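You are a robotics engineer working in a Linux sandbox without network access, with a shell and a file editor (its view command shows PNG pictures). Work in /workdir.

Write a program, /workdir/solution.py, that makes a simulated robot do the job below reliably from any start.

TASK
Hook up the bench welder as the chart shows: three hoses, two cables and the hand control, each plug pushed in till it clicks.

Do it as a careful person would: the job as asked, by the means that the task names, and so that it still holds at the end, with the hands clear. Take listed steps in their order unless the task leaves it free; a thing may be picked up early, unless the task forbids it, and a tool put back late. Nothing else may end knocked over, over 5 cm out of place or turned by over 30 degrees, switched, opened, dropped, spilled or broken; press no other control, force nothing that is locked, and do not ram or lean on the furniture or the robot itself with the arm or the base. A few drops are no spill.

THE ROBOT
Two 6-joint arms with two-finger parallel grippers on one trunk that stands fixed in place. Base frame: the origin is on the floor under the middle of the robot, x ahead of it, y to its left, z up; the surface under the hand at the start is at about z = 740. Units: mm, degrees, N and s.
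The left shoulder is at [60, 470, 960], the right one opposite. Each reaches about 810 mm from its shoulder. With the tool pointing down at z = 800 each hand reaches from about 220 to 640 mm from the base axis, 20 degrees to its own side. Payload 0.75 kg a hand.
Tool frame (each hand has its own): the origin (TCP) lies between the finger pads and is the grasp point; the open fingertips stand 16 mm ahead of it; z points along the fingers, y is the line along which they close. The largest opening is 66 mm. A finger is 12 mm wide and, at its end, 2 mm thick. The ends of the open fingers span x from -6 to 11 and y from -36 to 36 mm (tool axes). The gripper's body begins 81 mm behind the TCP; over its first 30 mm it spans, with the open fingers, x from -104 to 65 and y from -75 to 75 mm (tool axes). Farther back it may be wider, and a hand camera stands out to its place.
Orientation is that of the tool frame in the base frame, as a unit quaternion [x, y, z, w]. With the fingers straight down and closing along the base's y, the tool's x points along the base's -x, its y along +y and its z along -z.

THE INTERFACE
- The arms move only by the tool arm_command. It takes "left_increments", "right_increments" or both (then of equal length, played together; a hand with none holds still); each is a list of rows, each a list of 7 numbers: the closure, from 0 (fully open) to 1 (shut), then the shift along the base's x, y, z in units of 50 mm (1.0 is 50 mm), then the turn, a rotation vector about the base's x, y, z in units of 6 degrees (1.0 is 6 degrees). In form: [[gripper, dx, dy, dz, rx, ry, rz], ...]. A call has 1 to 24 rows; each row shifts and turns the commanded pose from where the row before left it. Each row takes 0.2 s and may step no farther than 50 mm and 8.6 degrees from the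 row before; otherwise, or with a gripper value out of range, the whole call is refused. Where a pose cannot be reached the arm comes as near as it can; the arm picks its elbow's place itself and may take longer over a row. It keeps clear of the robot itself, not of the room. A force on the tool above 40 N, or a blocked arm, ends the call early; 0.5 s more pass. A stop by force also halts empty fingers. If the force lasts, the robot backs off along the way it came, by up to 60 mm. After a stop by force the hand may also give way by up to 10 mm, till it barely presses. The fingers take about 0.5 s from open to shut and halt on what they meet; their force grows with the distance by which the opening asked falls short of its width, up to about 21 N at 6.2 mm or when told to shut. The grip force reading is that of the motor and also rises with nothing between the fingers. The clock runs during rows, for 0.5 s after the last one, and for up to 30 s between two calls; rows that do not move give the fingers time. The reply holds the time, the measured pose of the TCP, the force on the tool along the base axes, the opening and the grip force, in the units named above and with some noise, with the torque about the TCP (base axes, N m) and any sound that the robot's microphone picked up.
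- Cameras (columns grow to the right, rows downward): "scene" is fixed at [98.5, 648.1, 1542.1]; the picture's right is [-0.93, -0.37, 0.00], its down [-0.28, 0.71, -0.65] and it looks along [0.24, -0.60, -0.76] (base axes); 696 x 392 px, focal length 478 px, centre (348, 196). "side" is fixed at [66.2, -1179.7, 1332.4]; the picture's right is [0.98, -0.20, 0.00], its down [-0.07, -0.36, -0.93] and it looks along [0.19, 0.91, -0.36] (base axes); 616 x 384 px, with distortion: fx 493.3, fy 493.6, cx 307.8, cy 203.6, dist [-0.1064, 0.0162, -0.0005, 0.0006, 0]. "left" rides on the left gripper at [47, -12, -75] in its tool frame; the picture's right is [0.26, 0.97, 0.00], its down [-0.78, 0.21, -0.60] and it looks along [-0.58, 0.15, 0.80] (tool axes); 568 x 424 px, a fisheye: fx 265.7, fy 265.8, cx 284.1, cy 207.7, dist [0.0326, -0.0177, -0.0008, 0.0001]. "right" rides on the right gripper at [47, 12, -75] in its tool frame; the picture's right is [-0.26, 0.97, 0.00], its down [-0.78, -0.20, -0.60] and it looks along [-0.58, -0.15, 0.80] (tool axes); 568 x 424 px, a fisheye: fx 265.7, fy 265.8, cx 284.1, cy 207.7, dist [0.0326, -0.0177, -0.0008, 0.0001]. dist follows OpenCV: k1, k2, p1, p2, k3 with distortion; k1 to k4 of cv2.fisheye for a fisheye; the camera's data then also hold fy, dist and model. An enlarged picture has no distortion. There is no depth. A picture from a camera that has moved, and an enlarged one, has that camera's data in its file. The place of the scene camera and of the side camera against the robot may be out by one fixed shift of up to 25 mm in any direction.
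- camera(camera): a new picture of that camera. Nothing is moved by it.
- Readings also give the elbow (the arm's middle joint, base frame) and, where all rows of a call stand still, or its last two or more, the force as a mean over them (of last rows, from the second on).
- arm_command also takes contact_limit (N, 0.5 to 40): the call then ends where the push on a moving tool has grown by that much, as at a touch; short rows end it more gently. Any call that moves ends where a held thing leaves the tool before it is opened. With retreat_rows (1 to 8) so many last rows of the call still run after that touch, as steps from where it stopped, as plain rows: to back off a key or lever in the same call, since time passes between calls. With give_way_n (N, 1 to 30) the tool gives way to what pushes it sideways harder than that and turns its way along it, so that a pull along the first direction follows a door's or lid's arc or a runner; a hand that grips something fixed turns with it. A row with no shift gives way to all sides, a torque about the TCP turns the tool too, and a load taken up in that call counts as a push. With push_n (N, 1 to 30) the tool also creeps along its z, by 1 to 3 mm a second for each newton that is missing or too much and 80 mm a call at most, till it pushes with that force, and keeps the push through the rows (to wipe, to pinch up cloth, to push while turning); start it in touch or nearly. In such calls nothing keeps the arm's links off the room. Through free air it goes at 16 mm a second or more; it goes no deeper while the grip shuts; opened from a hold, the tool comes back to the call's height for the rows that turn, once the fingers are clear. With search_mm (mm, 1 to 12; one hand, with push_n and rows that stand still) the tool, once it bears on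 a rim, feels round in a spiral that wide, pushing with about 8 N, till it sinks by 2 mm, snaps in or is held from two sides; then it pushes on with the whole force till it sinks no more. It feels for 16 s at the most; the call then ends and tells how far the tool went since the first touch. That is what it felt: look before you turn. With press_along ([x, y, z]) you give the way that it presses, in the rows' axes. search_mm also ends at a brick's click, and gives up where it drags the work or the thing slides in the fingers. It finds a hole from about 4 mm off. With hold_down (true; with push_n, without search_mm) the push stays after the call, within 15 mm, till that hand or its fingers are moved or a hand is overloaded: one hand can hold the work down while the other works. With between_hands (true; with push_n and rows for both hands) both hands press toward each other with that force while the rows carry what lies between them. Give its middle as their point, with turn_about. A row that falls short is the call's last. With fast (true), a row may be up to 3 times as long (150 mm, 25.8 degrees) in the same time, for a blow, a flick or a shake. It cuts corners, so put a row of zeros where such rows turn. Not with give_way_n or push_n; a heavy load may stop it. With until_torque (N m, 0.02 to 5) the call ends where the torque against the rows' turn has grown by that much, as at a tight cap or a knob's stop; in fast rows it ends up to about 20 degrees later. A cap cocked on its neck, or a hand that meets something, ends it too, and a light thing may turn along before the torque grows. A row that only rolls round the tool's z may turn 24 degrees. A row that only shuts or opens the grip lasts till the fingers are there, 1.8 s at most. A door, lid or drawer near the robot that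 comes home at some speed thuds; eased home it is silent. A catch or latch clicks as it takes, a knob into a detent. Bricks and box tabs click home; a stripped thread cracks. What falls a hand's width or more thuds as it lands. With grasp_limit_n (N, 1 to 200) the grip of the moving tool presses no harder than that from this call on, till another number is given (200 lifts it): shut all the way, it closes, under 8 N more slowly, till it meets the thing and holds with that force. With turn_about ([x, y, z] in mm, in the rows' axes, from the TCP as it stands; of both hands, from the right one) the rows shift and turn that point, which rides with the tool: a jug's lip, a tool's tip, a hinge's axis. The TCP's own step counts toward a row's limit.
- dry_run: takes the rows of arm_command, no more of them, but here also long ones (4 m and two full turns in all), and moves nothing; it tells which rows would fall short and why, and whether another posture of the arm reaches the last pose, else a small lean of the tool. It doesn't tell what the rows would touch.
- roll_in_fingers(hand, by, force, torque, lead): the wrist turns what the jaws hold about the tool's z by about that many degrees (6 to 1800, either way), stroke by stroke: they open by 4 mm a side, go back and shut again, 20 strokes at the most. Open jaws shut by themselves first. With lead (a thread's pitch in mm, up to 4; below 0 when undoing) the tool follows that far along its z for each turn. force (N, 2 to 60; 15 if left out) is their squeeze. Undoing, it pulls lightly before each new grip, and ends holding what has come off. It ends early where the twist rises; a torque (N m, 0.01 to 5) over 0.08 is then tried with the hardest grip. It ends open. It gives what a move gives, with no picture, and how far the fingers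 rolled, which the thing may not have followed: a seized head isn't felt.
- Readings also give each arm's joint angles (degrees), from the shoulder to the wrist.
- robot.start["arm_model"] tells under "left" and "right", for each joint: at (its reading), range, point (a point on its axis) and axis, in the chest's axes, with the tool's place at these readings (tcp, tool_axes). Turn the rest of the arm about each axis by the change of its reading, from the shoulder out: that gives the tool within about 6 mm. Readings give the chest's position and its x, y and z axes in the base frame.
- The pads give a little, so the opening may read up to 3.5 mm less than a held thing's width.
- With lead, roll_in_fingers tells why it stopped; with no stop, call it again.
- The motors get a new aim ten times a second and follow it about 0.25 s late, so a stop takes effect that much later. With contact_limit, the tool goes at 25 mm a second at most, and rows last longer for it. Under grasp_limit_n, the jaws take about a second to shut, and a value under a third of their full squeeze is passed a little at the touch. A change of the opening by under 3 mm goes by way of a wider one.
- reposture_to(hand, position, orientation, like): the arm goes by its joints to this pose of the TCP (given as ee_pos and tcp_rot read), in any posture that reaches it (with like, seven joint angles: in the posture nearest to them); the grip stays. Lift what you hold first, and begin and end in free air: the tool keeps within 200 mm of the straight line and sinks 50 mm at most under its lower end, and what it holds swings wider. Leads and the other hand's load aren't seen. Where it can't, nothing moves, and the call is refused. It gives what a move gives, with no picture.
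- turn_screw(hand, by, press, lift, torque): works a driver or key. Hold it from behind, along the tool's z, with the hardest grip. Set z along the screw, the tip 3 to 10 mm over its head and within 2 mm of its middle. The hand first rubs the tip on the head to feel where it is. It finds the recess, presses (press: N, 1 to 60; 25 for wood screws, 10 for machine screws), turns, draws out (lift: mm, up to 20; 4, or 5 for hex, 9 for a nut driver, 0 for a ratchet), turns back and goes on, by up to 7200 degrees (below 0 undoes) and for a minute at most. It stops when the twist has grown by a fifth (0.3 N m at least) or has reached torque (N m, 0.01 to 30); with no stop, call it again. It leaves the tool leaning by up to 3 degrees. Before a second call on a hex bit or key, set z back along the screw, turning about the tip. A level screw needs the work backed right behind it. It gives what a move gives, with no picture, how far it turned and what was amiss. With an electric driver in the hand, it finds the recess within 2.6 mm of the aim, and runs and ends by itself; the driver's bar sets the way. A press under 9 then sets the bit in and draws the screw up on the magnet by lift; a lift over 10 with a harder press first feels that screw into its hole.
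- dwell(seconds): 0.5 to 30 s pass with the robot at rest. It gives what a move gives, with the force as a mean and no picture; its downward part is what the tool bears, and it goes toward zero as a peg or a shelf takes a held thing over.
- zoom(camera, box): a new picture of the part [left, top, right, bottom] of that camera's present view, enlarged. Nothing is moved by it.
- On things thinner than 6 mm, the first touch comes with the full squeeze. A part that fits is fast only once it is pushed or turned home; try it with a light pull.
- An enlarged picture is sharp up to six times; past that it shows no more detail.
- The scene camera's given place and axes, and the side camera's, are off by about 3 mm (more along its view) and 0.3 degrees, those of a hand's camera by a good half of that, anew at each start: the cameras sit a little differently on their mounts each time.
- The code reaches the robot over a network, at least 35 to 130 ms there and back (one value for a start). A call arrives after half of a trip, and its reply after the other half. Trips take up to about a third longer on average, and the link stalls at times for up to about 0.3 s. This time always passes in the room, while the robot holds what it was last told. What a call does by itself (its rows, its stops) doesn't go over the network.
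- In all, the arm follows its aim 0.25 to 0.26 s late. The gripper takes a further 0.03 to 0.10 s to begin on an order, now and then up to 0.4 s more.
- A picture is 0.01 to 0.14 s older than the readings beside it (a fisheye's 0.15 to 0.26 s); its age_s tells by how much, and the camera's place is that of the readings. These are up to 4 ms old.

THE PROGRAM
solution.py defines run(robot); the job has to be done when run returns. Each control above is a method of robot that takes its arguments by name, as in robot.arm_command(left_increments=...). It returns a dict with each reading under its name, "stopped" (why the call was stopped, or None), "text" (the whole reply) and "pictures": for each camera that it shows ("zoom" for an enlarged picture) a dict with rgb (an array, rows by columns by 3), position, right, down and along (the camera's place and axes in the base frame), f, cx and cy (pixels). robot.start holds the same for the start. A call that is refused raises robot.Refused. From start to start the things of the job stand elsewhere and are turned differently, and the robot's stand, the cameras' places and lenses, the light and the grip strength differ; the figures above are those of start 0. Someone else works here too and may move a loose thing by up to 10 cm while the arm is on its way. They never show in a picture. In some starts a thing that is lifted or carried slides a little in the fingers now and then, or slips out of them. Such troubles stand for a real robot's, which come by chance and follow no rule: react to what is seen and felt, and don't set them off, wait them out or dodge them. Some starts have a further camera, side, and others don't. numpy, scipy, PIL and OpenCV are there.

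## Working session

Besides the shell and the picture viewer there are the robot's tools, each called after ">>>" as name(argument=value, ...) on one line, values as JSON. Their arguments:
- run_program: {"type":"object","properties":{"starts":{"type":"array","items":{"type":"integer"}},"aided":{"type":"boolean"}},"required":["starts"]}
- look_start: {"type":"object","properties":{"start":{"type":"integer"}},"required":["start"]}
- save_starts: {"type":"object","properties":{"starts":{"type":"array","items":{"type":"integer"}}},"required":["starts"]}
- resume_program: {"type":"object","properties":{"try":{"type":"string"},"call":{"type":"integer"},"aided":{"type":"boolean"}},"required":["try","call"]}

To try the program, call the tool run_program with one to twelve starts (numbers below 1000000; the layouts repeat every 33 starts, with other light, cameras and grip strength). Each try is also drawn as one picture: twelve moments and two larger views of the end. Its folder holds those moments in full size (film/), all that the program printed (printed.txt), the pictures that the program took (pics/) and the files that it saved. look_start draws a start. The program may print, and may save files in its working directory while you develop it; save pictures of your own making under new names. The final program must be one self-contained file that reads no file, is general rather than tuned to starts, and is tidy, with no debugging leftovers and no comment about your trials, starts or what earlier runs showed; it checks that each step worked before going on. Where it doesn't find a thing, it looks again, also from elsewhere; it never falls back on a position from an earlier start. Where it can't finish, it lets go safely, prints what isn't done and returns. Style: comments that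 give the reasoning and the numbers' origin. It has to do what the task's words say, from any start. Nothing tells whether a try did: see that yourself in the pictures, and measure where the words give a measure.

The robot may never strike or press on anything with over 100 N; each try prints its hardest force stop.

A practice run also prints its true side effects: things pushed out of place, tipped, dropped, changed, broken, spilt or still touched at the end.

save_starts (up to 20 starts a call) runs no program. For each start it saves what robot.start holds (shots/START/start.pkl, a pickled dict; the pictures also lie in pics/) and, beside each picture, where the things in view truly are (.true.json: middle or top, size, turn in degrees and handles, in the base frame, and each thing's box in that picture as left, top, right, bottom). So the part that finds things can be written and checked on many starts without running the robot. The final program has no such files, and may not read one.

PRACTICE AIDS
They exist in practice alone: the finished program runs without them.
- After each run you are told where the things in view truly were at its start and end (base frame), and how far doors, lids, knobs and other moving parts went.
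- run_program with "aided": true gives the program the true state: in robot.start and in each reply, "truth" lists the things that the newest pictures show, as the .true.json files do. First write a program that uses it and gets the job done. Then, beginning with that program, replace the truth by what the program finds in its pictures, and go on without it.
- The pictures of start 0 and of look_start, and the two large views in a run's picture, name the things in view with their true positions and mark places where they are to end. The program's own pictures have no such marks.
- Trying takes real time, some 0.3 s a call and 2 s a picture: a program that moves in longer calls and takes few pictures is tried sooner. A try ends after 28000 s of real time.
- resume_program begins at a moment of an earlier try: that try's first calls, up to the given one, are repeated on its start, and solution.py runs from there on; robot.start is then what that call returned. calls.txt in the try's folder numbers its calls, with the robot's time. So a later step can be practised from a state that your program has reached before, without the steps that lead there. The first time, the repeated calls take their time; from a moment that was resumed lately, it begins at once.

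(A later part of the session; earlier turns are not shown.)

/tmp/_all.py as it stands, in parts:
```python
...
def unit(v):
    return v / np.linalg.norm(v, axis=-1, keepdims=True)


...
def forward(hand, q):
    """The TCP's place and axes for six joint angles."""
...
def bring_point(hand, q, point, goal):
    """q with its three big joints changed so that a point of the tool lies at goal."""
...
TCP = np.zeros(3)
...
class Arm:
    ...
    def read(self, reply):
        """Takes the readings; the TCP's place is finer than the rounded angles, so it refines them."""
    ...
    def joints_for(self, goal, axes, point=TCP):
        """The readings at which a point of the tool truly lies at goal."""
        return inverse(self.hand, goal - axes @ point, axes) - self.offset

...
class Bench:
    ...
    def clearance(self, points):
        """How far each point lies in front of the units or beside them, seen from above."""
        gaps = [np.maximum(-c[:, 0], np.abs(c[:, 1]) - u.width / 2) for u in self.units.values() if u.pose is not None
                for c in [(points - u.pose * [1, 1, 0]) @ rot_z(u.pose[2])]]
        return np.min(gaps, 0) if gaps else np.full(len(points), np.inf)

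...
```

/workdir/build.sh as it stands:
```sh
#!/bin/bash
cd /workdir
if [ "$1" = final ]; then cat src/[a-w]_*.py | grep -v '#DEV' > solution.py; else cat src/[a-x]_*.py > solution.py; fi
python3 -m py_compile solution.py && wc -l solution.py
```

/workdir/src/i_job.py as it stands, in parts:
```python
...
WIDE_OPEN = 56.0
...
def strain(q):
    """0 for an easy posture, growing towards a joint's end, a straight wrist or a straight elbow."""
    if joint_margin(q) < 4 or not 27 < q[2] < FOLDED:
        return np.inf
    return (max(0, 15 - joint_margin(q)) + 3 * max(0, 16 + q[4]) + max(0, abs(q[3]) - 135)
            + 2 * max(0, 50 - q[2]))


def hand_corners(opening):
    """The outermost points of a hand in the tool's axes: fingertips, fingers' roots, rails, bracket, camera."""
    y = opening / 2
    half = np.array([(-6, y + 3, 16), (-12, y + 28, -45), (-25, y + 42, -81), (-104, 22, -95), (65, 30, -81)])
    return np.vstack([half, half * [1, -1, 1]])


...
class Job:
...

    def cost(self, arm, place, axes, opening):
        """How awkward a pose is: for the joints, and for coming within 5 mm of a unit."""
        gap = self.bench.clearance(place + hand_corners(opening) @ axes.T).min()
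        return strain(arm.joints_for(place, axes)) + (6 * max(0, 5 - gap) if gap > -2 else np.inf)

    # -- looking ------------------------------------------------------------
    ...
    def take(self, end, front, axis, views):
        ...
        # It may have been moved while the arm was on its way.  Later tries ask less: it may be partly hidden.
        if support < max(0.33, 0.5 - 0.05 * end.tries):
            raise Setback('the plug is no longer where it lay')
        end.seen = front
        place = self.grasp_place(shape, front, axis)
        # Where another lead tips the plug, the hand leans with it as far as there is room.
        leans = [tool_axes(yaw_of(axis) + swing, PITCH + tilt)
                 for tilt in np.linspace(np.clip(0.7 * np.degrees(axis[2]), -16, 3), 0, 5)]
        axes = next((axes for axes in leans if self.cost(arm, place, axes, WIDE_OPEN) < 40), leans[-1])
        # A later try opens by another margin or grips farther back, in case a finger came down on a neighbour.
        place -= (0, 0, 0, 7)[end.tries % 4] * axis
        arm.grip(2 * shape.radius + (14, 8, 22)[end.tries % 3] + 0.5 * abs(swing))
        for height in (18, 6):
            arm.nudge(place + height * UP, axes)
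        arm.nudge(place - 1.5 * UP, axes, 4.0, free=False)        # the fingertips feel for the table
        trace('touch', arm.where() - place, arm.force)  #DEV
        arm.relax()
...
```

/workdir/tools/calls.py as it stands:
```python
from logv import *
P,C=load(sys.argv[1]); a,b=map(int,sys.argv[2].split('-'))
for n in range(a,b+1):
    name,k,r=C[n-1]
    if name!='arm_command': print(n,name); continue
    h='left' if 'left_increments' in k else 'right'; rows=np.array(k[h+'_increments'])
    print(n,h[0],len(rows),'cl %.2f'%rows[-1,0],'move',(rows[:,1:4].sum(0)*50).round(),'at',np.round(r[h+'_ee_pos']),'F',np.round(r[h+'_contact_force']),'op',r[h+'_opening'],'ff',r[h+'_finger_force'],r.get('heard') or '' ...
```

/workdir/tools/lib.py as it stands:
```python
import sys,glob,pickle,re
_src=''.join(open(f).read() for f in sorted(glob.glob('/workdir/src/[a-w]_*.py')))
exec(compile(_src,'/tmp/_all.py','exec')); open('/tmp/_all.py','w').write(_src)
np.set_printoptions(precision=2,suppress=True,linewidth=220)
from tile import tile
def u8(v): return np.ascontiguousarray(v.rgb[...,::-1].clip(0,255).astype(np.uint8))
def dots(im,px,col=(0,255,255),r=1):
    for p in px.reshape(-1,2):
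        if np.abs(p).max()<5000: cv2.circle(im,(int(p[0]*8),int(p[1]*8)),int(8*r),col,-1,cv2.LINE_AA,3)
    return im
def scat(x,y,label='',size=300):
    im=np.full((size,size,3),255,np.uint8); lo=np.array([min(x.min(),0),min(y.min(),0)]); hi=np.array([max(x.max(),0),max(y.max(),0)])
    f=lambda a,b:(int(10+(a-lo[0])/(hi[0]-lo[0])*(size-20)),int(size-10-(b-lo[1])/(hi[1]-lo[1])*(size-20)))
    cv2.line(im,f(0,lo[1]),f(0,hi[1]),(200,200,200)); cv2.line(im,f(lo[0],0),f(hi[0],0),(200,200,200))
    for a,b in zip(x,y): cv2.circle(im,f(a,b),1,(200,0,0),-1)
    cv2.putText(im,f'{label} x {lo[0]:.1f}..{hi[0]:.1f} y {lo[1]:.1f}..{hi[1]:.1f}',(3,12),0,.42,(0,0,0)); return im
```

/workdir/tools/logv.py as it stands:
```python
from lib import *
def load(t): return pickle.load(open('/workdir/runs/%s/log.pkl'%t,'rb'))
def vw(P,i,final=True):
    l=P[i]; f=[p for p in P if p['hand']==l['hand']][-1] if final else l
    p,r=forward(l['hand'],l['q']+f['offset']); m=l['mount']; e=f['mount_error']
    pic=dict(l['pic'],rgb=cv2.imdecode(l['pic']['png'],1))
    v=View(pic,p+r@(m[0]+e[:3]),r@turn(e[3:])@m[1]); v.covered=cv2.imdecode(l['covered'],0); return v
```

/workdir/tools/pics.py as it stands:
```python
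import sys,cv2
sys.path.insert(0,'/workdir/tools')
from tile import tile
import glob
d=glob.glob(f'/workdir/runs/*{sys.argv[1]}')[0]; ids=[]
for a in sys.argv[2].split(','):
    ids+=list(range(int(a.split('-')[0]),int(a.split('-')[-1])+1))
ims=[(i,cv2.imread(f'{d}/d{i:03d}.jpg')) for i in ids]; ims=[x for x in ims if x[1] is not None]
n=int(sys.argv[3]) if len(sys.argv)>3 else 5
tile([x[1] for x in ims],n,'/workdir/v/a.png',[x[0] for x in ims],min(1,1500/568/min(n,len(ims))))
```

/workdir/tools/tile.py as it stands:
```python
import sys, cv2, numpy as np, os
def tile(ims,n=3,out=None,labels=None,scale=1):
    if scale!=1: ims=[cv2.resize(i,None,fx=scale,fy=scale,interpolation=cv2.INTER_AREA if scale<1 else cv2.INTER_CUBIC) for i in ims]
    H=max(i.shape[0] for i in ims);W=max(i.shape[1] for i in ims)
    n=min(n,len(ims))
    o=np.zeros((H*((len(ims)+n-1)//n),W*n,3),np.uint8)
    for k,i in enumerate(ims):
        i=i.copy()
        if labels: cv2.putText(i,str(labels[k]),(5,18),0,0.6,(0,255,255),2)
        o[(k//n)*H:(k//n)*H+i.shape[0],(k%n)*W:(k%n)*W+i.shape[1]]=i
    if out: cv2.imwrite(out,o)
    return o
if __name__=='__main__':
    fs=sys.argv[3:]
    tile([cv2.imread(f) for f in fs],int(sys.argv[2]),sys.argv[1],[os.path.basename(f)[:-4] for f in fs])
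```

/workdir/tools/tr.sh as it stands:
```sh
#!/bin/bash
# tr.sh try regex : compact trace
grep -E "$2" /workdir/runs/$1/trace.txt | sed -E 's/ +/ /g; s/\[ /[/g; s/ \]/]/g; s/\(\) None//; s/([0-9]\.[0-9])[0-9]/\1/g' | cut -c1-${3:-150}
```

```bash
cd /workdir/tools; python3 - <<'E'
from logv import *
for t in ['033_start15','033_start17']:
    P,C=load(t); k=0
    for i,(n,kw,r) in enumerate(C):
        ks=[a for a in r if 'reach' in a]
        if ks and k<6: k+=1; h=ks[0].split()[0]; print(t,i+1,h,r[ks[0]][:120], r[h+'_joint angles'],np.round(r[h+'_ee_pos']),'prev',C[i-1][2].get(h+'_joint angles'),C[i-2][2].get(h+'_joint angles'))
E
python3 calls.py 033_start15 219-228; python3 calls.py 033_start17 289-297; cd ..; tools/tr.sh 033_start15 'c22[0-9] ' 150;  tools/tr.sh 033_start17 'c29[0-5] ' 150; tools/tr.sh 033_start88 'c(16[5-9]|1[7-9][0-9]|20[0-9]) .*(close|touch|shut|plan|fits|SETB)' 150; python3 tools/pics.py 033_start88 48,51,54,55 4
```

```text
219 l 3 cl 0.46 move [  1.   1. -12.] at [459. 239. 768.] F [-5.  3.  6.] op 35.5 ff 0.0  
220 l 3 cl 0.46 move [-0.  0. -8.] at [459. 240. 762.] F [-3.  5.  4.] op 35.5 ff 0.0  
221 l 2 cl 0.46 move [ 1. -1.  7.] at [459. 239. 762.] F [ 2. -2. -4.] op 35.5 ff 0.2  
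222 l 4 cl 1.00 move [0. 0. 0.] at [460. 239. 763.] F [-0. -2. -0.] op 20.5 ff 32.9  
223 l 5 cl 1.00 move [-14.   1.  29.] at [448. 241. 790.] F [ 6. -4. -8.] op 0.0 ff 23.3  
224 l 11 cl 1.00 move [61. -7.  0.] at [448. 240. 793.] F [-2.  2.  4.] op 0.0 ff 23.1  stopped in row 1 (left hand): the held thing left 
225 l 2 cl 1.00 move [ 6. -3. 13.] at [450. 241. 794.] F [-1. -1. -6.] op 0.0 ff 22.9  
226 l 4 cl 0.80 move [0. 0. 0.] at [451. 240. 795.] F [-0. -1. -7.] op 13.1 ff 0.1  
227 l 5 cl 0.80 move [-29.   4.  39.] at [425. 241. 836.] F [ 6. -6. -7.] op 13.1 ff 0.2  
228 l 10 cl 0.80 move [ -47. -215.   29.] at [378.  28. 871.] F [-4.  9. -0.] op 13.1 ff 0.0  
289 r 3 cl 0.46 move [ -0.   1. -12.] at [ 461. -233.  768.] F [-6. -5.  5.] op 35.4 ff 0.0  
290 r 3 cl 0.46 move [ 0. -1. -8.] at [ 462. -233.  761.] F [-7. -5.  7.] op 35.9 ff 0.6  
291 r 2 cl 0.46 move [0. 2. 7.] at [ 462. -232.  762.] F [-0.  1. -2.] op 35.3 ff 0.0  
292 r 4 cl 1.00 move [0. 0. 0.] at [ 462. -233.  762.] F [-0.  1. -0.] op 20.5 ff 31.9  
293 r 5 cl 1.00 move [-12.   5.  31.] at [ 452. -227.  789.] F [ 6.  6. -8.] op 0.0 ff 23.0  
294 r 14 cl 1.00 move [56. 38. -2.] at [ 450. -228.  792.] F [-6. -6.  4.] op 0.0 ff 22.9  stopped in row 1 (right hand): the held thing left
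295 r 2 cl 1.00 move [ 5.  4. 11.] at [ 454. -226.  795.] F [-1.  0. -4.] op 0.0 ff 22.6  
296 r 4 cl 0.80 move [0. 0. 0.] at [ 454. -226.  795.] F [ 0.  0. -3.] op 13.1 ff 0.0  
297 r 5 cl 0.80 move [-25.  16.  42.] at [ 433. -206.  836.] F [ 7.  8. -7.] op 13.1 ff 0.1  
c220 p45 touch [0.6 -0.4 0.4] [-3.3 4.7 3.9]
c222 p45 shut [1.3 -0.9 0.9] [0.9 -1.8 -0.8] 20.5 [21.9 0. -10.1]
c224 p45 EVENT None stopped in row 1 (left hand): the held thing left the tool; the commanded pose is now the measured one
c224 p45 SETBACK the arm was stopped
c227 p45 ===== black MINUS try 0 [563.7 13.5 795.]
c290 p57 touch [0.2 1.2 -0.3] [-6.7 -5.3 7.3]
c292 p57 shut [0.6 1.3 -0.0] [0.3 0.1 -0.1] 20.5 [23.6 -0. -9.1]
c294 p57 EVENT None stopped in row 1 (right hand): the held thing left the tool; the commanded pose is now the measured one
c294 p57 SETBACK the arm was stopped
c166 p47 plan 0.0 left 0
c168 p48 close red [479.4 482.9 749.6] -4.4 -15.2 support 0.8
c171 p48 SETBACK the arm was stopped
c179 p50 plan 0.0 left 0
c181 p51 close red [479.7 483.4 749.2] -5.1 -15.2 support 0.7
c184 p51 SETBACK the arm was stopped
```

View /workdir/v/a.png

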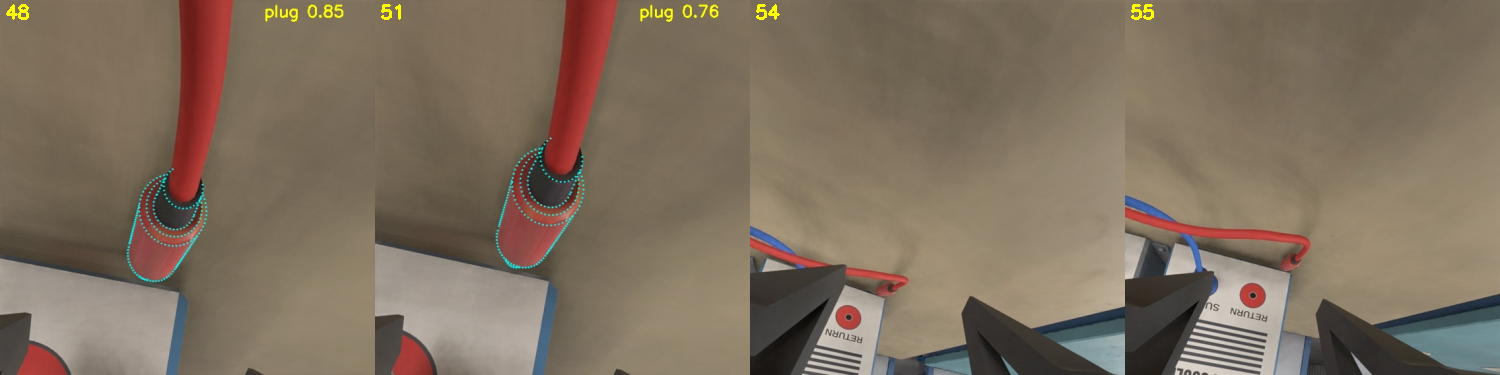

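```bash
cd /workdir/tools; python3 calls.py 033_start88 167-172; python3 calls.py 033_start88 180-185;  cd ..; tools/tr.sh 033_start88 'c2[01][0-9] .*(close|touch|shut|plan|fits|SETB)' 150; cd tools; python3 - <<'E'
from logv import *
P,C=load('033_start88')
off=[p for p in P if p['hand']=='left'][-1]['offset']
for n in (167,170,171,183,184,210,211,212,213,214,215,216,217):
    r=C[n-1][2]
    if 'left_ee_pos' not in r: continue
    q=bring_point('left',np.delete(r['left_joint angles'],2),TCP,np.array(r['left_ee_pos'])); p,R=forward('left',q+off)
    print(n,p,'pitch %.1f'%np.degrees(np.arcsin(np.hypot(R[0,2],R[1,2]))),'bracket',p+R@[-104,0,-95],r['left_contact_force'],r['left_moment'])
E
```

```text
167 l 21 cl 0.15 move [131. 281. -59.] at [461. 471. 805.] F [-6. -0.  3.] op 56.2 ff 0.0  
168 zoom
169 l 4 cl 0.64 move [0. 0. 0.] at [462. 472. 805.] F [-4. -0.  4.] op 23.3 ff 0.0  
170 l 3 cl 0.64 move [  3.  -0. -18.] at [463. 473. 788.] F [-23.   1.   9.] op 23.3 ff 0.0  
171 l 3 cl 0.64 move [  1.  -1. -14.] at [463. 474. 786.] F [-9. -1.  5.] op 23.3 ff 0.1  stopped in row 3 (left hand): the force on the too
172 l 2 cl 0.64 move [ 7. -3.  8.] at [462. 473. 786.] F [-13.   1.  -4.] op 23.3 ff 0.0  
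180 l 14 cl 0.15 move [ 80. -12. -52.] at [469. 473. 804.] F [-5.  1.  4.] op 56.2 ff 0.0  
181 zoom
182 l 4 cl 0.43 move [0. 0. 0.] at [469. 473. 804.] F [-4. -0.  1.] op 37.2 ff 0.0  
183 l 4 cl 0.43 move [ -8.  -0. -21.] at [460. 475. 787.] F [-22.   1.  10.] op 37.2 ff 0.1  
184 l 3 cl 0.43 move [  6.  -3. -11.] at [463. 477. 786.] F [-14.   0.   4.] op 37.2 ff 0.2  stopped in row 3 (left hand): the force on the too
185 l 2 cl 0.43 move [-1. -3. -1.] at [462. 477. 785.] F [-6.  2.  1.] op 37.2 ff 0.1  
c215 p63 plan 0.0 left 0
c217 p64 close red [479.4 483.5 749.4] -5.3 -15.2 support 0.8
167 [458.02 484.29 803.79] pitch 42.9 bracket [469.34 481.9  944.17] [-6.0, -0.2, 3.1] [-0.04, -0.14, -0.09]
170 [459.57 485.5  788.15] pitch 35.0 bracket [490.02 482.21 925.64] [-22.7, 0.8, 9.1] [-0.1, -3.17, 0.16]
171 [459.77 486.1  785.89] pitch 35.1 bracket [490.08 482.21 923.39] [-9.1, -0.7, 4.6] [0.14, -2.08, 0.31]
183 [457.32 488.13 787.41] pitch 34.1 bracket [490.15 486.86 924.39] [-21.6, 1.1, 10.1] [-0.17, -3.1, 0.22]
184 [459.92 490.1  785.67] pitch 35.3 bracket [489.71 486.79 923.3 ] [-14.4, 0.0, 4.5] [0.01, -3.09, 0.24]
211 [283.28 251.06 860.51] pitch 44.4 bracket [ 290.39  238.94 1000.66] [-1.8, 5.0, 1.1] [-0.12, 0.18, -0.16]
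212 [279.23 211.28 862.07] pitch 37.0 bracket [ 305.11  209.8  1000.52] [-2.2, 5.3, 1.7] [0.2, -0.18, 0.04]
214 [336.84 211.29 861.13] pitch 36.4 bracket [364.18 210.41 999.31] [-4.1, 5.2, 1.9] [-0.05, -0.05, -0.04]
216 [460.43 484.81 801.75] pitch 41.9 bracket [474.35 483.65 941.91] [-5.5, -0.5, 4.5] [0.1, 0.21, 0.1]
```

```bash
cd /workdir; python3 - <<'E'
def sub(f,a,b):
    s=open(f).read(); assert s.count(a)==1,(f,a,s.count(a)); open(f,'w').write(s.replace(a,b))
f='src/i_job.py'
sub(f,'''    def cost(self, arm, place, axes, opening):
        """How awkward a pose is: for the joints, and for coming within 5 mm of a unit."""
        gap = self.bench.clearance(place + hand_corners(opening) @ axes.T).min()
        return strain(arm.joints_for(place, axes)) + (6 * max(0, 5 - gap) if gap > -2 else np.inf)
''','''    def gap(self, place, axes, opening):
        """How near a hand in this pose comes to a unit."""
        return self.bench.clearance(place + hand_corners(opening) @ axes.T).min()

    def cost(self, arm, place, axes, opening):
        """How awkward a pose is: for the joints, and for coming within 5 mm of a unit."""
        gap = self.gap(place, axes, opening)
        return strain(arm.joints_for(place, axes)) + (6 * max(0, 5 - gap) if gap > -1 else np.inf)
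''')
sub(f,"if self.cost(arm, place, axes, WIDE_OPEN) < 40), leans[-1])","if self.gap(place, axes, WIDE_OPEN) > 7), leans[-1])")
E
./build.sh
```

```text
1558 solution.py
```

>>> run_program(starts=[25,27,28,30,32,38,41,62,64,80])

```text
start 25: the program ran to its end; ended at 645 s after 390 calls; force stops 0; side effects: none; picture: runs/034_start25/film.png
truly, at the start (base frame, mm): blue hose middle [300.0, 266.0, 744.0]; blue plug middle [399.0, 295.0, 748.0], turned -113.0 degrees; blue plug middle [348.0, 175.0, 748.0], turned -113.0 degrees; red hose middle [262.0, 236.0, 744.0]; red plug middle [372.0, 369.0, 748.0], turned -87.0 degrees; red plug middle [387.0, 117.0, 748.0], turned -87.0 degrees; green hose middle [370.0, -44.0, 744.0]; green plug middle [452.0, 6.0, 747.0], turned -95.0 degrees; green plug middle [442.0, -107.0, 747.0], turned -95.0 degrees; black cable middle [316.0, -67.0, 744.0]; black plug middle [422.0, 59.0, 751.0], turned -85.0 degrees; black plug middle [444.0, -172.0, 751.0], turned -85.0 degrees; yellow cable middle [310.0, -383.0, 745.0]; yellow plug middle [400.0, -325.0, 751.0], turned -97.0 degrees; yellow plug middle [383.0, -462.0, 751.0], turned -97.0 degrees; grey lead middle [295.0, -285.0, 745.0]
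truly, at the end (base frame, mm): blue hose middle [417.0, 223.0, 790.0]; blue plug middle [487.0, 295.0, 795.0], turned -82.0 degrees; blue plug middle [507.0, 165.0, 795.0], turned -90.0 degrees; red hose middle [377.0, 222.0, 772.0]; red plug middle [479.0, 357.0, 795.0], turned -82.0 degrees; red plug middle [507.0, 105.0, 795.0], turned -90.0 degrees; green hose middle [429.0, -69.0, 790.0]; green plug middle [508.0, -15.0, 795.0], turned -90.0 degrees; green plug middle [505.0, -130.0, 795.0], turned -93.0 degrees; black cable middle [383.0, -67.0, 778.0]; black plug middle [504.0, 45.0, 795.0], turned -90.0 degrees; black plug middle [496.0, -188.0, 795.0], turned -94.0 degrees; yellow cable middle [414.0, -371.0, 788.0]; yellow plug middle [488.0, -304.0, 795.0], turned -94.0 degrees; yellow plug middle [503.0, -440.0, 795.0], turned -90.0 degrees; grey lead middle [377.0, -280.0, 769.0]
All eleven plugs have clicked and are still in.

start 27: the program ran to its end; ended at 800 s after 495 calls; force stops 2, the hardest at 40 N; side effects: none; picture: runs/034_start27/film.png
truly, at the start (base frame, mm): blue hose middle [422.0, 343.0, 744.0]; blue plug middle [471.0, 434.0, 748.0], turned -67.0 degrees; blue plug middle [521.0, 314.0, 748.0], turned -67.0 degrees; red hose middle [293.0, 351.0, 744.0]; red plug middle [387.0, 496.0, 748.0], turned -80.0 degrees; red plug middle [431.0, 248.0, 748.0], turned -80.0 degrees; green hose middle [389.0, 105.0, 744.0]; green plug middle [471.0, 155.0, 747.0], turned -95.0 degrees; green plug middle [462.0, 42.0, 747.0], turned -95.0 degrees; black cable middle [351.0, 62.0, 744.0]; black plug middle [442.0, 200.0, 751.0], turned -78.0 degrees; black plug middle [491.0, -26.0, 751.0], turned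 -78.0 degrees; yellow cable middle [385.0, -292.0, 745.0]; yellow plug middle [433.0, -196.0, 751.0], turned -67.0 degrees; yellow plug middle [488.0, -323.0, 751.0], turned -67.0 degrees; grey lead middle [350.0, -103.0, 745.0]
truly, at the end (base frame, mm): blue hose middle [471.0, 373.0, 790.0]; blue plug middle [545.0, 448.0, 795.0], turned -77.0 degrees; blue plug middle [558.0, 315.0, 795.0], turned -90.0 degrees; red hose middle [429.0, 371.0, 770.0]; red plug middle [531.0, 508.0, 795.0], turned -77.0 degrees; red plug middle [558.0, 255.0, 795.0], turned -91.0 degrees; green hose middle [469.0, 85.0, 791.0]; green plug middle [559.0, 135.0, 795.0], turned -90.0 degrees; green plug middle [534.0, 25.0, 795.0], turned -91.0 degrees; black cable middle [425.0, 86.0, 779.0]; black plug middle [553.0, 195.0, 795.0], turned -90.0 degrees; black plug middle [529.0, -33.0, 795.0], turned -90.0 degrees; yellow cable middle [460.0, -222.0, 788.0]; yellow plug middle [528.0, -149.0, 795.0], turned -90.0 degrees; yellow plug middle [553.0, -290.0, 795.0], turned -90.0 degrees; grey lead middle [410.0, -116.0, 767.0]
All eleven plugs have clicked and are still in.

start 28: the program ran to its end; ended at 699 s after 431 calls; force stops 0; side effects: none; picture: runs/034_start28/film.png
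truly, at the start (base frame, mm): blue hose middle [382.0, 331.0, 744.0]; blue plug middle [468.0, 388.0, 748.0], turned -95.0 degrees; blue plug middle [456.0, 259.0, 748.0], turned -95.0 degrees; red hose middle [311.0, 335.0, 744.0]; red plug middle [425.0, 465.0, 748.0], turned -88.0 degrees; red plug middle [433.0, 213.0, 748.0], turned -88.0 degrees; green hose middle [381.0, 53.0, 744.0]; green plug middle [460.0, 107.0, 747.0], turned -92.0 degrees; green plug middle [456.0, -6.0, 747.0], turned -92.0 degrees; black cable middle [357.0, 65.0, 744.0]; black plug middle [495.0, 155.0, 751.0], turned -101.0 degrees; black plug middle [450.0, -71.0, 751.0], turned -101.0 degrees; yellow cable middle [386.0, -251.0, 745.0]; yellow plug middle [480.0, -200.0, 751.0], turned -101.0 degrees; yellow plug middle [453.0, -335.0, 751.0], turned -101.0 degrees; grey lead middle [362.0, -180.0, 745.0]
truly, at the end (base frame, mm): blue hose middle [464.0, 321.0, 791.0]; blue plug middle [531.0, 391.0, 795.0], turned -84.0 degrees; blue plug middle [557.0, 265.0, 795.0], turned -90.0 degrees; red hose middle [424.0, 321.0, 771.0]; red plug middle [524.0, 452.0, 795.0], turned -84.0 degrees; red plug middle [557.0, 205.0, 795.0], turned -90.0 degrees; green hose middle [463.0, 35.0, 791.0]; green plug middle [558.0, 85.0, 795.0], turned -90.0 degrees; green plug middle [520.0, -28.0, 795.0], turned -90.0 degrees; black cable middle [419.0, 35.0, 779.0]; black plug middle [552.0, 145.0, 795.0], turned -90.0 degrees; black plug middle [517.0, -86.0, 795.0], turned -89.0 degrees; yellow cable middle [455.0, -275.0, 788.0]; yellow plug middle [518.0, -202.0, 795.0], turned -89.0 degrees; yellow plug middle [553.0, -340.0, 795.0], turned -90.0 degrees; grey lead middle [403.0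, -180.0, 768.0]
All eleven plugs have clicked and are still in.

start 30: the program ran to its end; ended at 775 s after 468 calls; force stops 0; side effects: none; picture: runs/034_start30/film.png
truly, at the start (base frame, mm): blue hose middle [429.0, 251.0, 744.0]; blue plug middle [459.0, 350.0, 748.0], turned -56.0 degrees; blue plug middle [531.0, 242.0, 748.0], turned -56.0 degrees; red hose middle [303.0, 275.0, 744.0]; red plug middle [413.0, 408.0, 748.0], turned -86.0 degrees; red plug middle [429.0, 156.0, 748.0], turned -86.0 degrees; green hose middle [377.0, -36.0, 744.0]; green plug middle [448.0, 29.0, 747.0], turned -84.0 degrees; green plug middle [460.0, -83.0, 747.0], turned -84.0 degrees; black cable middle [335.0, 2.0, 744.0]; black plug middle [472.0, 92.0, 751.0], turned -101.0 degrees; black plug middle [428.0, -134.0, 751.0], turned -101.0 degrees; yellow cable middle [334.0, -344.0, 745.0]; yellow plug middle [364.0, -250.0, 751.0], turned -63.0 degrees; yellow plug middle [426.0, -373.0, 751.0], turned -63.0 degrees; grey lead middle [323.0, -248.0, 745.0]
truly, at the end (base frame, mm): blue hose middle [469.0, 270.0, 791.0]; blue plug middle [543.0, 336.0, 795.0], turned -83.0 degrees; blue plug middle [558.0, 215.0, 795.0], turned -90.0 degrees; red hose middle [429.0, 268.0, 771.0]; red plug middle [535.0, 398.0, 795.0], turned -83.0 degrees; red plug middle [557.0, 155.0, 795.0], turned -90.0 degrees; green hose middle [463.0, -16.0, 791.0]; green plug middle [557.0, 35.0, 795.0], turned -91.0 degrees; green plug middle [520.0, -81.0, 795.0], turned -90.0 degrees; black cable middle [419.0, -16.0, 778.0]; black plug middle [553.0, 95.0, 795.0], turned -90.0 degrees; black plug middle [515.0, -139.0, 794.0], turned -90.0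 degrees; yellow cable middle [465.0, -326.0, 789.0]; yellow plug middle [516.0, -255.0, 795.0], turned -90.0 degrees; yellow plug middle [553.0, -390.0, 795.0], turned -90.0 degrees; grey lead middle [405.0, -240.0, 768.0]
All eleven plugs have clicked and are still in.

start 32: the program ran to its end; ended at 707 s after 413 calls; force stops 0; side effects: none; picture: runs/034_start32/film.png
truly, at the start (base frame, mm): blue hose middle [358.0, 258.0, 744.0]; blue plug middle [429.0, 333.0, 748.0], turned -83.0 degrees; blue plug middle [445.0, 204.0, 748.0], turned -83.0 degrees; red hose middle [307.0, 240.0, 744.0]; red plug middle [390.0, 392.0, 748.0], turned -75.0 degrees; red plug middle [453.0, 148.0, 748.0], turned -75.0 degrees; green hose middle [332.0, -54.0, 744.0]; green plug middle [378.0, 30.0, 747.0], turned -65.0 degrees; green plug middle [426.0, -72.0, 747.0], turned -65.0 degrees; black cable middle [302.0, -43.0, 744.0]; black plug middle [387.0, 97.0, 751.0], turned -76.0 degrees; black plug middle [444.0, -127.0, 751.0], turned -76.0 degrees; yellow cable middle [366.0, -355.0, 745.0]; yellow plug middle [407.0, -256.0, 751.0], turned -63.0 degrees; yellow plug middle [471.0, -379.0, 751.0], turned -63.0 degrees; grey lead middle [318.0, -198.0, 745.0]
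truly, at the end (base frame, mm): blue hose middle [430.0, 274.0, 791.0]; blue plug middle [516.0, 336.0, 795.0], turned -85.0 degrees; blue plug middle [507.0, 215.0, 795.0], turned -90.0 degrees; red hose middle [391.0, 274.0, 772.0]; red plug middle [510.0, 397.0, 795.0], turned -85.0 degrees; red plug middle [507.0, 155.0, 795.0], turned -90.0 degrees; green hose middle [440.0, -25.0, 790.0]; green plug middle [508.0, 35.0, 795.0], turned -90.0 degrees; green plug middle [525.0, -84.0, 795.0], turned -95.0 degrees; black cable middle [393.0, -20.0, 777.0]; black plug middle [503.0, 95.0, 795.0], turned -90.0 degrees; black plug middle [514.0, -141.0, 794.0], turned -95.0 degrees; yellow cable middle [422.0, -319.0, 789.0]; yellow plug middle [504.0, -257.0, 795.0], turned -95.0 degrees; yellow plug middle [503.0, -390.0, 795.0], turned -90.0 degrees; grey lead middle [389.0, -216.0, 769.0]
All eleven plugs have clicked and are still in.

start 38: the program ran to its end; ended at 705 s after 417 calls; force stops 0; side effects: none; picture: runs/034_start38/film.png
truly, at the start (base frame, mm): blue hose middle [370.0, 260.0, 744.0]; blue plug middle [457.0, 315.0, 748.0], turned -98.0 degrees; blue plug middle [440.0, 186.0, 748.0], turned -97.0 degrees; red hose middle [381.0, 224.0, 744.0]; red plug middle [479.0, 365.0, 748.0], turned -81.0 degrees; red plug middle [516.0, 115.0, 748.0], turned -82.0 degrees; green hose middle [384.0, -74.0, 744.0]; green plug middle [445.0, 0.0, 747.0], turned -76.0 degrees; green plug middle [472.0, -110.0, 747.0], turned -76.0 degrees; black cable middle [336.0, -67.0, 744.0]; black plug middle [457.0, 45.0, 751.0], turned -92.0 degrees; black plug middle [450.0, -186.0, 751.0], turned -92.0 degrees; yellow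 cable middle [376.0, -422.0, 745.0]; yellow plug middle [432.0, -331.0, 751.0], turned -72.0 degrees; yellow plug middle [475.0, -462.0, 751.0], turned -72.0 degrees; grey lead middle [361.0, -235.0, 745.0]
truly, at the end (base frame, mm): blue hose middle [478.0, 224.0, 789.0]; blue plug middle [561.0, 286.0, 795.0], turned -88.0 degrees; blue plug middle [558.0, 165.0, 795.0], turned -90.0 degrees; red hose middle [441.0, 226.0, 770.0]; red plug middle [559.0, 348.0, 795.0], turned -88.0 degrees; red plug middle [557.0, 105.0, 795.0], turned -90.0 degrees; green hose middle [470.0, -69.0, 791.0]; green plug middle [558.0, -15.0, 795.0], turned -90.0 degrees; green plug middle [534.0, -135.0, 795.0], turned -92.0 degrees; black cable middle [425.0, -67.0, 777.0]; black plug middle [553.0, 45.0, 795.0], turned -90.0 degrees; black plug middle [526.0, -192.0, 794.0], turned -92.0 degrees; yellow cable middle [456.0, -377.0, 788.0]; yellow plug middle [524.0, -308.0, 795.0], turned -92.0 degrees; yellow plug middle [552.0, -440.0, 795.0], turned -90.0 degrees; grey lead middle [404.0, -258.0, 767.0]
All eleven plugs have clicked and are still in.

start 41: the program ran to its end; ended at 660 s after 396 calls; force stops 0; side effects: none; picture: runs/034_start41/film.png
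truly, at the start (base frame, mm): blue hose middle [259.0, 367.0, 744.0]; blue plug middle [343.0, 425.0, 748.0], turned -95.0 degrees; blue plug middle [333.0, 295.0, 748.0], turned -95.0 degrees; red hose middle [248.0, 389.0, 744.0]; red plug middle [389.0, 488.0, 748.0], turned -102.0 degrees; red plug middle [337.0, 241.0, 748.0], turned -102.0 degrees; green hose middle [259.0, 81.0, 744.0]; green plug middle [334.0, 136.0, 747.0], turned -92.0 degrees; green plug middle [339.0, 30.0, 747.0], turned -87.0 degrees; black cable middle [269.0, 75.0, 745.0]; black plug middle [385.0, 195.0, 751.0], turned -85.0 degrees; black plug middle [389.0, -34.0, 751.0], turned -87.0 degrees; yellow cable middle [272.0, -210.0, 745.0]; yellow plug middle [371.0, -192.0, 751.0], turned -117.0 degrees; yellow plug middle [308.0, -315.0, 751.0], turned -117.0 degrees; grey lead middle [285.0, -101.0, 745.0]
truly, at the end (base frame, mm): blue hose middle [380.0, 371.0, 792.0]; blue plug middle [466.0, 435.0, 795.0], turned -80.0 degrees; blue plug middle [457.0, 315.0, 795.0], turned -89.0 degrees; red hose middle [338.0, 368.0, 771.0]; red plug middle [454.0, 496.0, 795.0], turned -79.0 degrees; red plug middle [458.0, 255.0, 795.0], turned -90.0 degrees; green hose middle [381.0, 79.0, 791.0]; green plug middle [458.0, 135.0, 795.0], turned -90.0 degrees; green plug middle [459.0, 23.0, 795.0], turned -88.0 degrees; black cable middle [338.0, 80.0, 778.0]; black plug middle [453.0, 195.0, 795.0], turned -90.0 degrees; black plug middle [455.0, -35.0, 795.0], turned -88.0 degrees; yellow cable middle [375.0, -212.0, 789.0]; yellow plug middle [458.0, -150.0, 795.0], turned -89.0 degrees; yellow plug middle [453.0, -290.0, 795.0], turned -90.0 degrees; grey lead middle [336.0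, -116.0, 768.0]
All eleven plugs have clicked and are still in.

start 62: the program ran to its end; ended at 651 s after 394 calls; force stops 0; side effects: none; picture: runs/034_start62/film.png
truly, at the start (base frame, mm): blue hose middle [352.0, 317.0, 744.0]; blue plug middle [408.0, 395.0, 748.0], turned -75.0 degrees; blue plug middle [444.0, 303.0, 748.0], turned -57.0 degrees; red hose middle [328.0, 352.0, 744.0]; red plug middle [445.0, 486.0, 748.0], turned -85.0 degrees; red plug middle [446.0, 225.0, 748.0], turned -90.0 degrees; green hose middle [319.0, 11.0, 744.0]; green plug middle [379.0, 87.0, 747.0], turned -75.0 degrees; green plug middle [409.0, -22.0, 747.0], turned -75.0 degrees; black cable middle [323.0, 9.0, 744.0]; black plug middle [421.0, 141.0, 751.0], turned -81.0 degrees; black plug middle [456.0, -88.0, 751.0], turned -81.0 degrees; yellow cable middle [318.0, -294.0, 746.0]; yellow plug middle [358.0, -189.0, 751.0], turned -66.0 degrees; yellow plug middle [413.0, -315.0, 751.0], turned -66.0 degrees; grey lead middle [330.0, -171.0, 745.0]
truly, at the end (base frame, mm): blue hose middle [424.0, 335.0, 790.0]; blue plug middle [496.0, 403.0, 795.0], turned -93.0 degrees; blue plug middle [507.0, 265.0, 795.0], turned -90.0 degrees; red hose middle [390.0, 338.0, 775.0]; red plug middle [500.0, 465.0, 795.0], turned -94.0 degrees; red plug middle [507.0, 205.0, 795.0], turned -91.0 degrees; green hose middle [431.0, 29.0, 790.0]; green plug middle [508.0, 85.0, 795.0], turned -90.0 degrees; green plug middle [508.0, -28.0, 795.0], turned -90.0 degrees; black cable middle [387.0, 30.0, 778.0]; black plug middle [503.0, 145.0, 795.0], turned -91.0 degrees; black plug middle [503.0, -86.0, 795.0], turned -90.0 degrees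; yellow cable middle [424.0, -281.0, 789.0]; yellow plug middle [503.0, -202.0, 795.0], turned -90.0 degrees; yellow plug middle [503.0, -340.0, 795.0], turned -90.0 degrees; grey lead middle [386.0, -176.0, 768.0]
All eleven plugs have clicked and are still in.

start 64: the program ran to its end; ended at 692 s after 405 calls; force stops 0; side effects: none; picture: runs/034_start64/film.png
truly, at the start (base frame, mm): blue hose middle [290.0, 404.0, 744.0]; blue plug middle [389.0, 431.0, 748.0], turned -114.0 degrees; blue plug middle [336.0, 312.0, 748.0], turned -114.0 degrees; red hose middle [257.0, 396.0, 744.0]; red plug middle [380.0, 517.0, 748.0], turned -92.0 degrees; red plug middle [370.0, 265.0, 748.0], turned -92.0 degrees; green hose middle [357.0, 107.0, 744.0]; green plug middle [443.0, 149.0, 747.0], turned -100.0 degrees; green plug middle [423.0, 38.0, 747.0], turned -100.0 degrees; black cable middle [274.0, 92.0, 744.0]; black plug middle [405.0, 192.0, 751.0], turned -97.0 degrees; black plug middle [375.0, -37.0, 751.0], turned -97.0 degrees; yellow cable middle [305.0, -267.0, 745.0]; yellow plug middle [373.0, -185.0, 751.0], turned -82.0 degrees; yellow plug middle [392.0, -322.0, 751.0], turned -82.0 degrees; grey lead middle [300.0, -147.0, 745.0]
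truly, at the end (base frame, mm): blue hose middle [453.0, 378.0, 791.0]; blue plug middle [557.0, 440.0, 795.0], turned -72.0 degrees; blue plug middle [507.0, 315.0, 795.0], turned -90.0 degrees; red hose middle [406.0, 371.0, 769.0]; red plug middle [538.0, 499.0, 795.0], turned -73.0 degrees; red plug middle [507.0, 255.0, 795.0], turned -90.0 degrees; green hose middle [432.0, 79.0, 791.0]; green plug middle [508.0, 135.0, 795.0], turned -91.0 degrees; green plug middle [510.0, 16.0, 795.0], turned -96.0 degrees; black cable middle [385.0, 82.0, 777.0]; black plug middle [503.0, 195.0, 795.0], turned -90.0 degrees; black plug middle [499.0, -41.0, 794.0], turned -95.0 degrees; yellow cable middle [417.0, -224.0, 788.0]; yellow plug middle [486.0, -157.0, 795.0], turned -96.0 degrees; yellow plug middle [503.0, -290.0, 795.0], turned -90.0 degrees; grey lead middle [378.0, -132.0, 768.0]
All eleven plugs have clicked and are still in.

start 80: the program ran to its end; ended at 667 s after 399 calls; force stops 0; side effects: none; picture: runs/034_start80/film.png
truly, at the start (base frame, mm): blue hose middle [345.0, 208.0, 746.0]; blue plug middle [431.0, 267.0, 748.0], turned -93.0 degrees; blue plug middle [419.0, 141.0, 748.0], turned -91.0 degrees; red hose middle [358.0, 208.0, 744.0]; red plug middle [471.0, 339.0, 748.0], turned -85.0 degrees; red plug middle [484.0, 89.0, 748.0], turned -89.0 degrees; green hose middle [285.0, -37.0, 747.0]; green plug middle [376.0, -7.0, 748.0], turned -108.0 degrees; green plug middle [342.0, -113.0, 747.0], turned -107.0 degrees; black cable middle [330.0, -72.0, 747.0]; black plug middle [455.0, 34.0, 751.0], turned -95.0 degrees; black plug middle [438.0, -197.0, 751.0], turned -95.0 degrees; yellow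 cable middle [339.0, -355.0, 745.0]; yellow plug middle [441.0, -322.0, 751.0], turned -112.0 degrees; yellow plug middle [389.0, -450.0, 751.0], turned -112.0 degrees; grey lead middle [319.0, -266.0, 745.0]
truly, at the end (base frame, mm): blue hose middle [427.0, 230.0, 790.0]; blue plug middle [507.0, 295.0, 795.0], turned -90.0 degrees; blue plug middle [507.0, 165.0, 795.0], turned -90.0 degrees; red hose middle [392.0, 232.0, 773.0]; red plug middle [508.0, 357.0, 795.0], turned -90.0 degrees; red plug middle [507.0, 105.0, 795.0], turned -90.0 degrees; green hose middle [431.0, -67.0, 789.0]; green plug middle [508.0, -15.0, 795.0], turned -90.0 degrees; green plug middle [508.0, -128.0, 795.0], turned -91.0 degrees; black cable middle [400.0, -95.0, 790.0]; black plug middle [503.0, 45.0, 795.0], turned -89.0 degrees; black plug middle [503.0, -187.0, 795.0], turned -89.0 degrees; yellow cable middle [421.0, -370.0, 789.0]; yellow plug middle [503.0, -302.0, 795.0], turned -90.0 degrees; yellow plug middle [503.0, -440.0, 795.0], turned -90.0 degrees; grey lead middle [385.0, -275.0, 769.0]
All eleven plugs have clicked and are still in.
```

```bash
cd /workdir; cat build.sh; wc -l src/*.py; for s in 27 28 30; do echo == $s; tools/tr.sh 034_start$s 'SETBACK|OVER|OPEN|EVENT.*(pop|thud|orce)' 170; done
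```

```text
#!/bin/bash
cd /workdir
if [ "$1" = final ]; then cat src/[a-w]_*.py | grep -v '#DEV' > solution.py; else cat src/[a-x]_*.py > solution.py; fi
python3 -m py_compile solution.py && wc -l solution.py
  119 src/a_kin.py
  183 src/b_arm.py
   79 src/c_view.py
  136 src/d_ring.py
  151 src/e_bench.py
  118 src/f_plug.py
  133 src/g_find.py
  128 src/h_hold.py
  442 src/i_job.py
   69 src/x_dev.py
 1558 total
== 27
c388 p74 inspect green GAS [-3.7 0.0 0.5] 0.7 hole [0.5 2.6 1.4] empty False OPEN
c403 p81 inspect green GAS [-1.0 -0.1 0.7] 0.7 hole [-0.0 1.0 -0.8] empty False OPEN
c409 p81 EVENT None stopped in row 7 (left hand): the force on the tool passed its limit at 40 N (the readings are from after the stop); the commanded pose is now the mea
c409 p81 SETBACK the arm was stopped
c411 p81 EVENT None stopped in row 5 (left hand): the force on the tool passed its limit at 40 N (the readings are from after the stop); the commanded pose is now the mea
c411 p81 SETBACK in recovery the arm was stopped
c419 p82 inspect green GAS [-5.3 -0.1 0.0] 0.6 hole [-0.1 1.2 -1.0] empty False OPEN
c425 p82 EVENT pop None
c443 p85 inspect green GAS [-3.5 -0.1 0.6] 0.7 hole [0.1 1.4 -0.7] empty False OPEN
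c445 p86 inspect green GAS [-3.6 -0.1 0.6] 0.7 hole [0.0 1.1 -0.8] empty False OPEN
c451 p86 EVENT pop None
== 28
c277 p54 SETBACK the arm was stopped
c279 p54 EVENT pop None
c287 p55 inspect black MINUS [7.7 0.1 2.0] 0.0 hole [-0.4 1.8 1.0] empty True OPEN
== 30
c213 p49 SETBACK the plug was not found
c215 p50 inspect green GAS [-4.4 0.1 -2.2] 0.0 hole [-0.0 0.3 0.5] empty True OPEN
c250 p63 SETBACK the plug lies badly in the fingers
c260 p64 inspect green GAS [-8.2 -0.2 -0.8] 0.0 hole [-0.1 0.5 0.5] empty True OPEN
```

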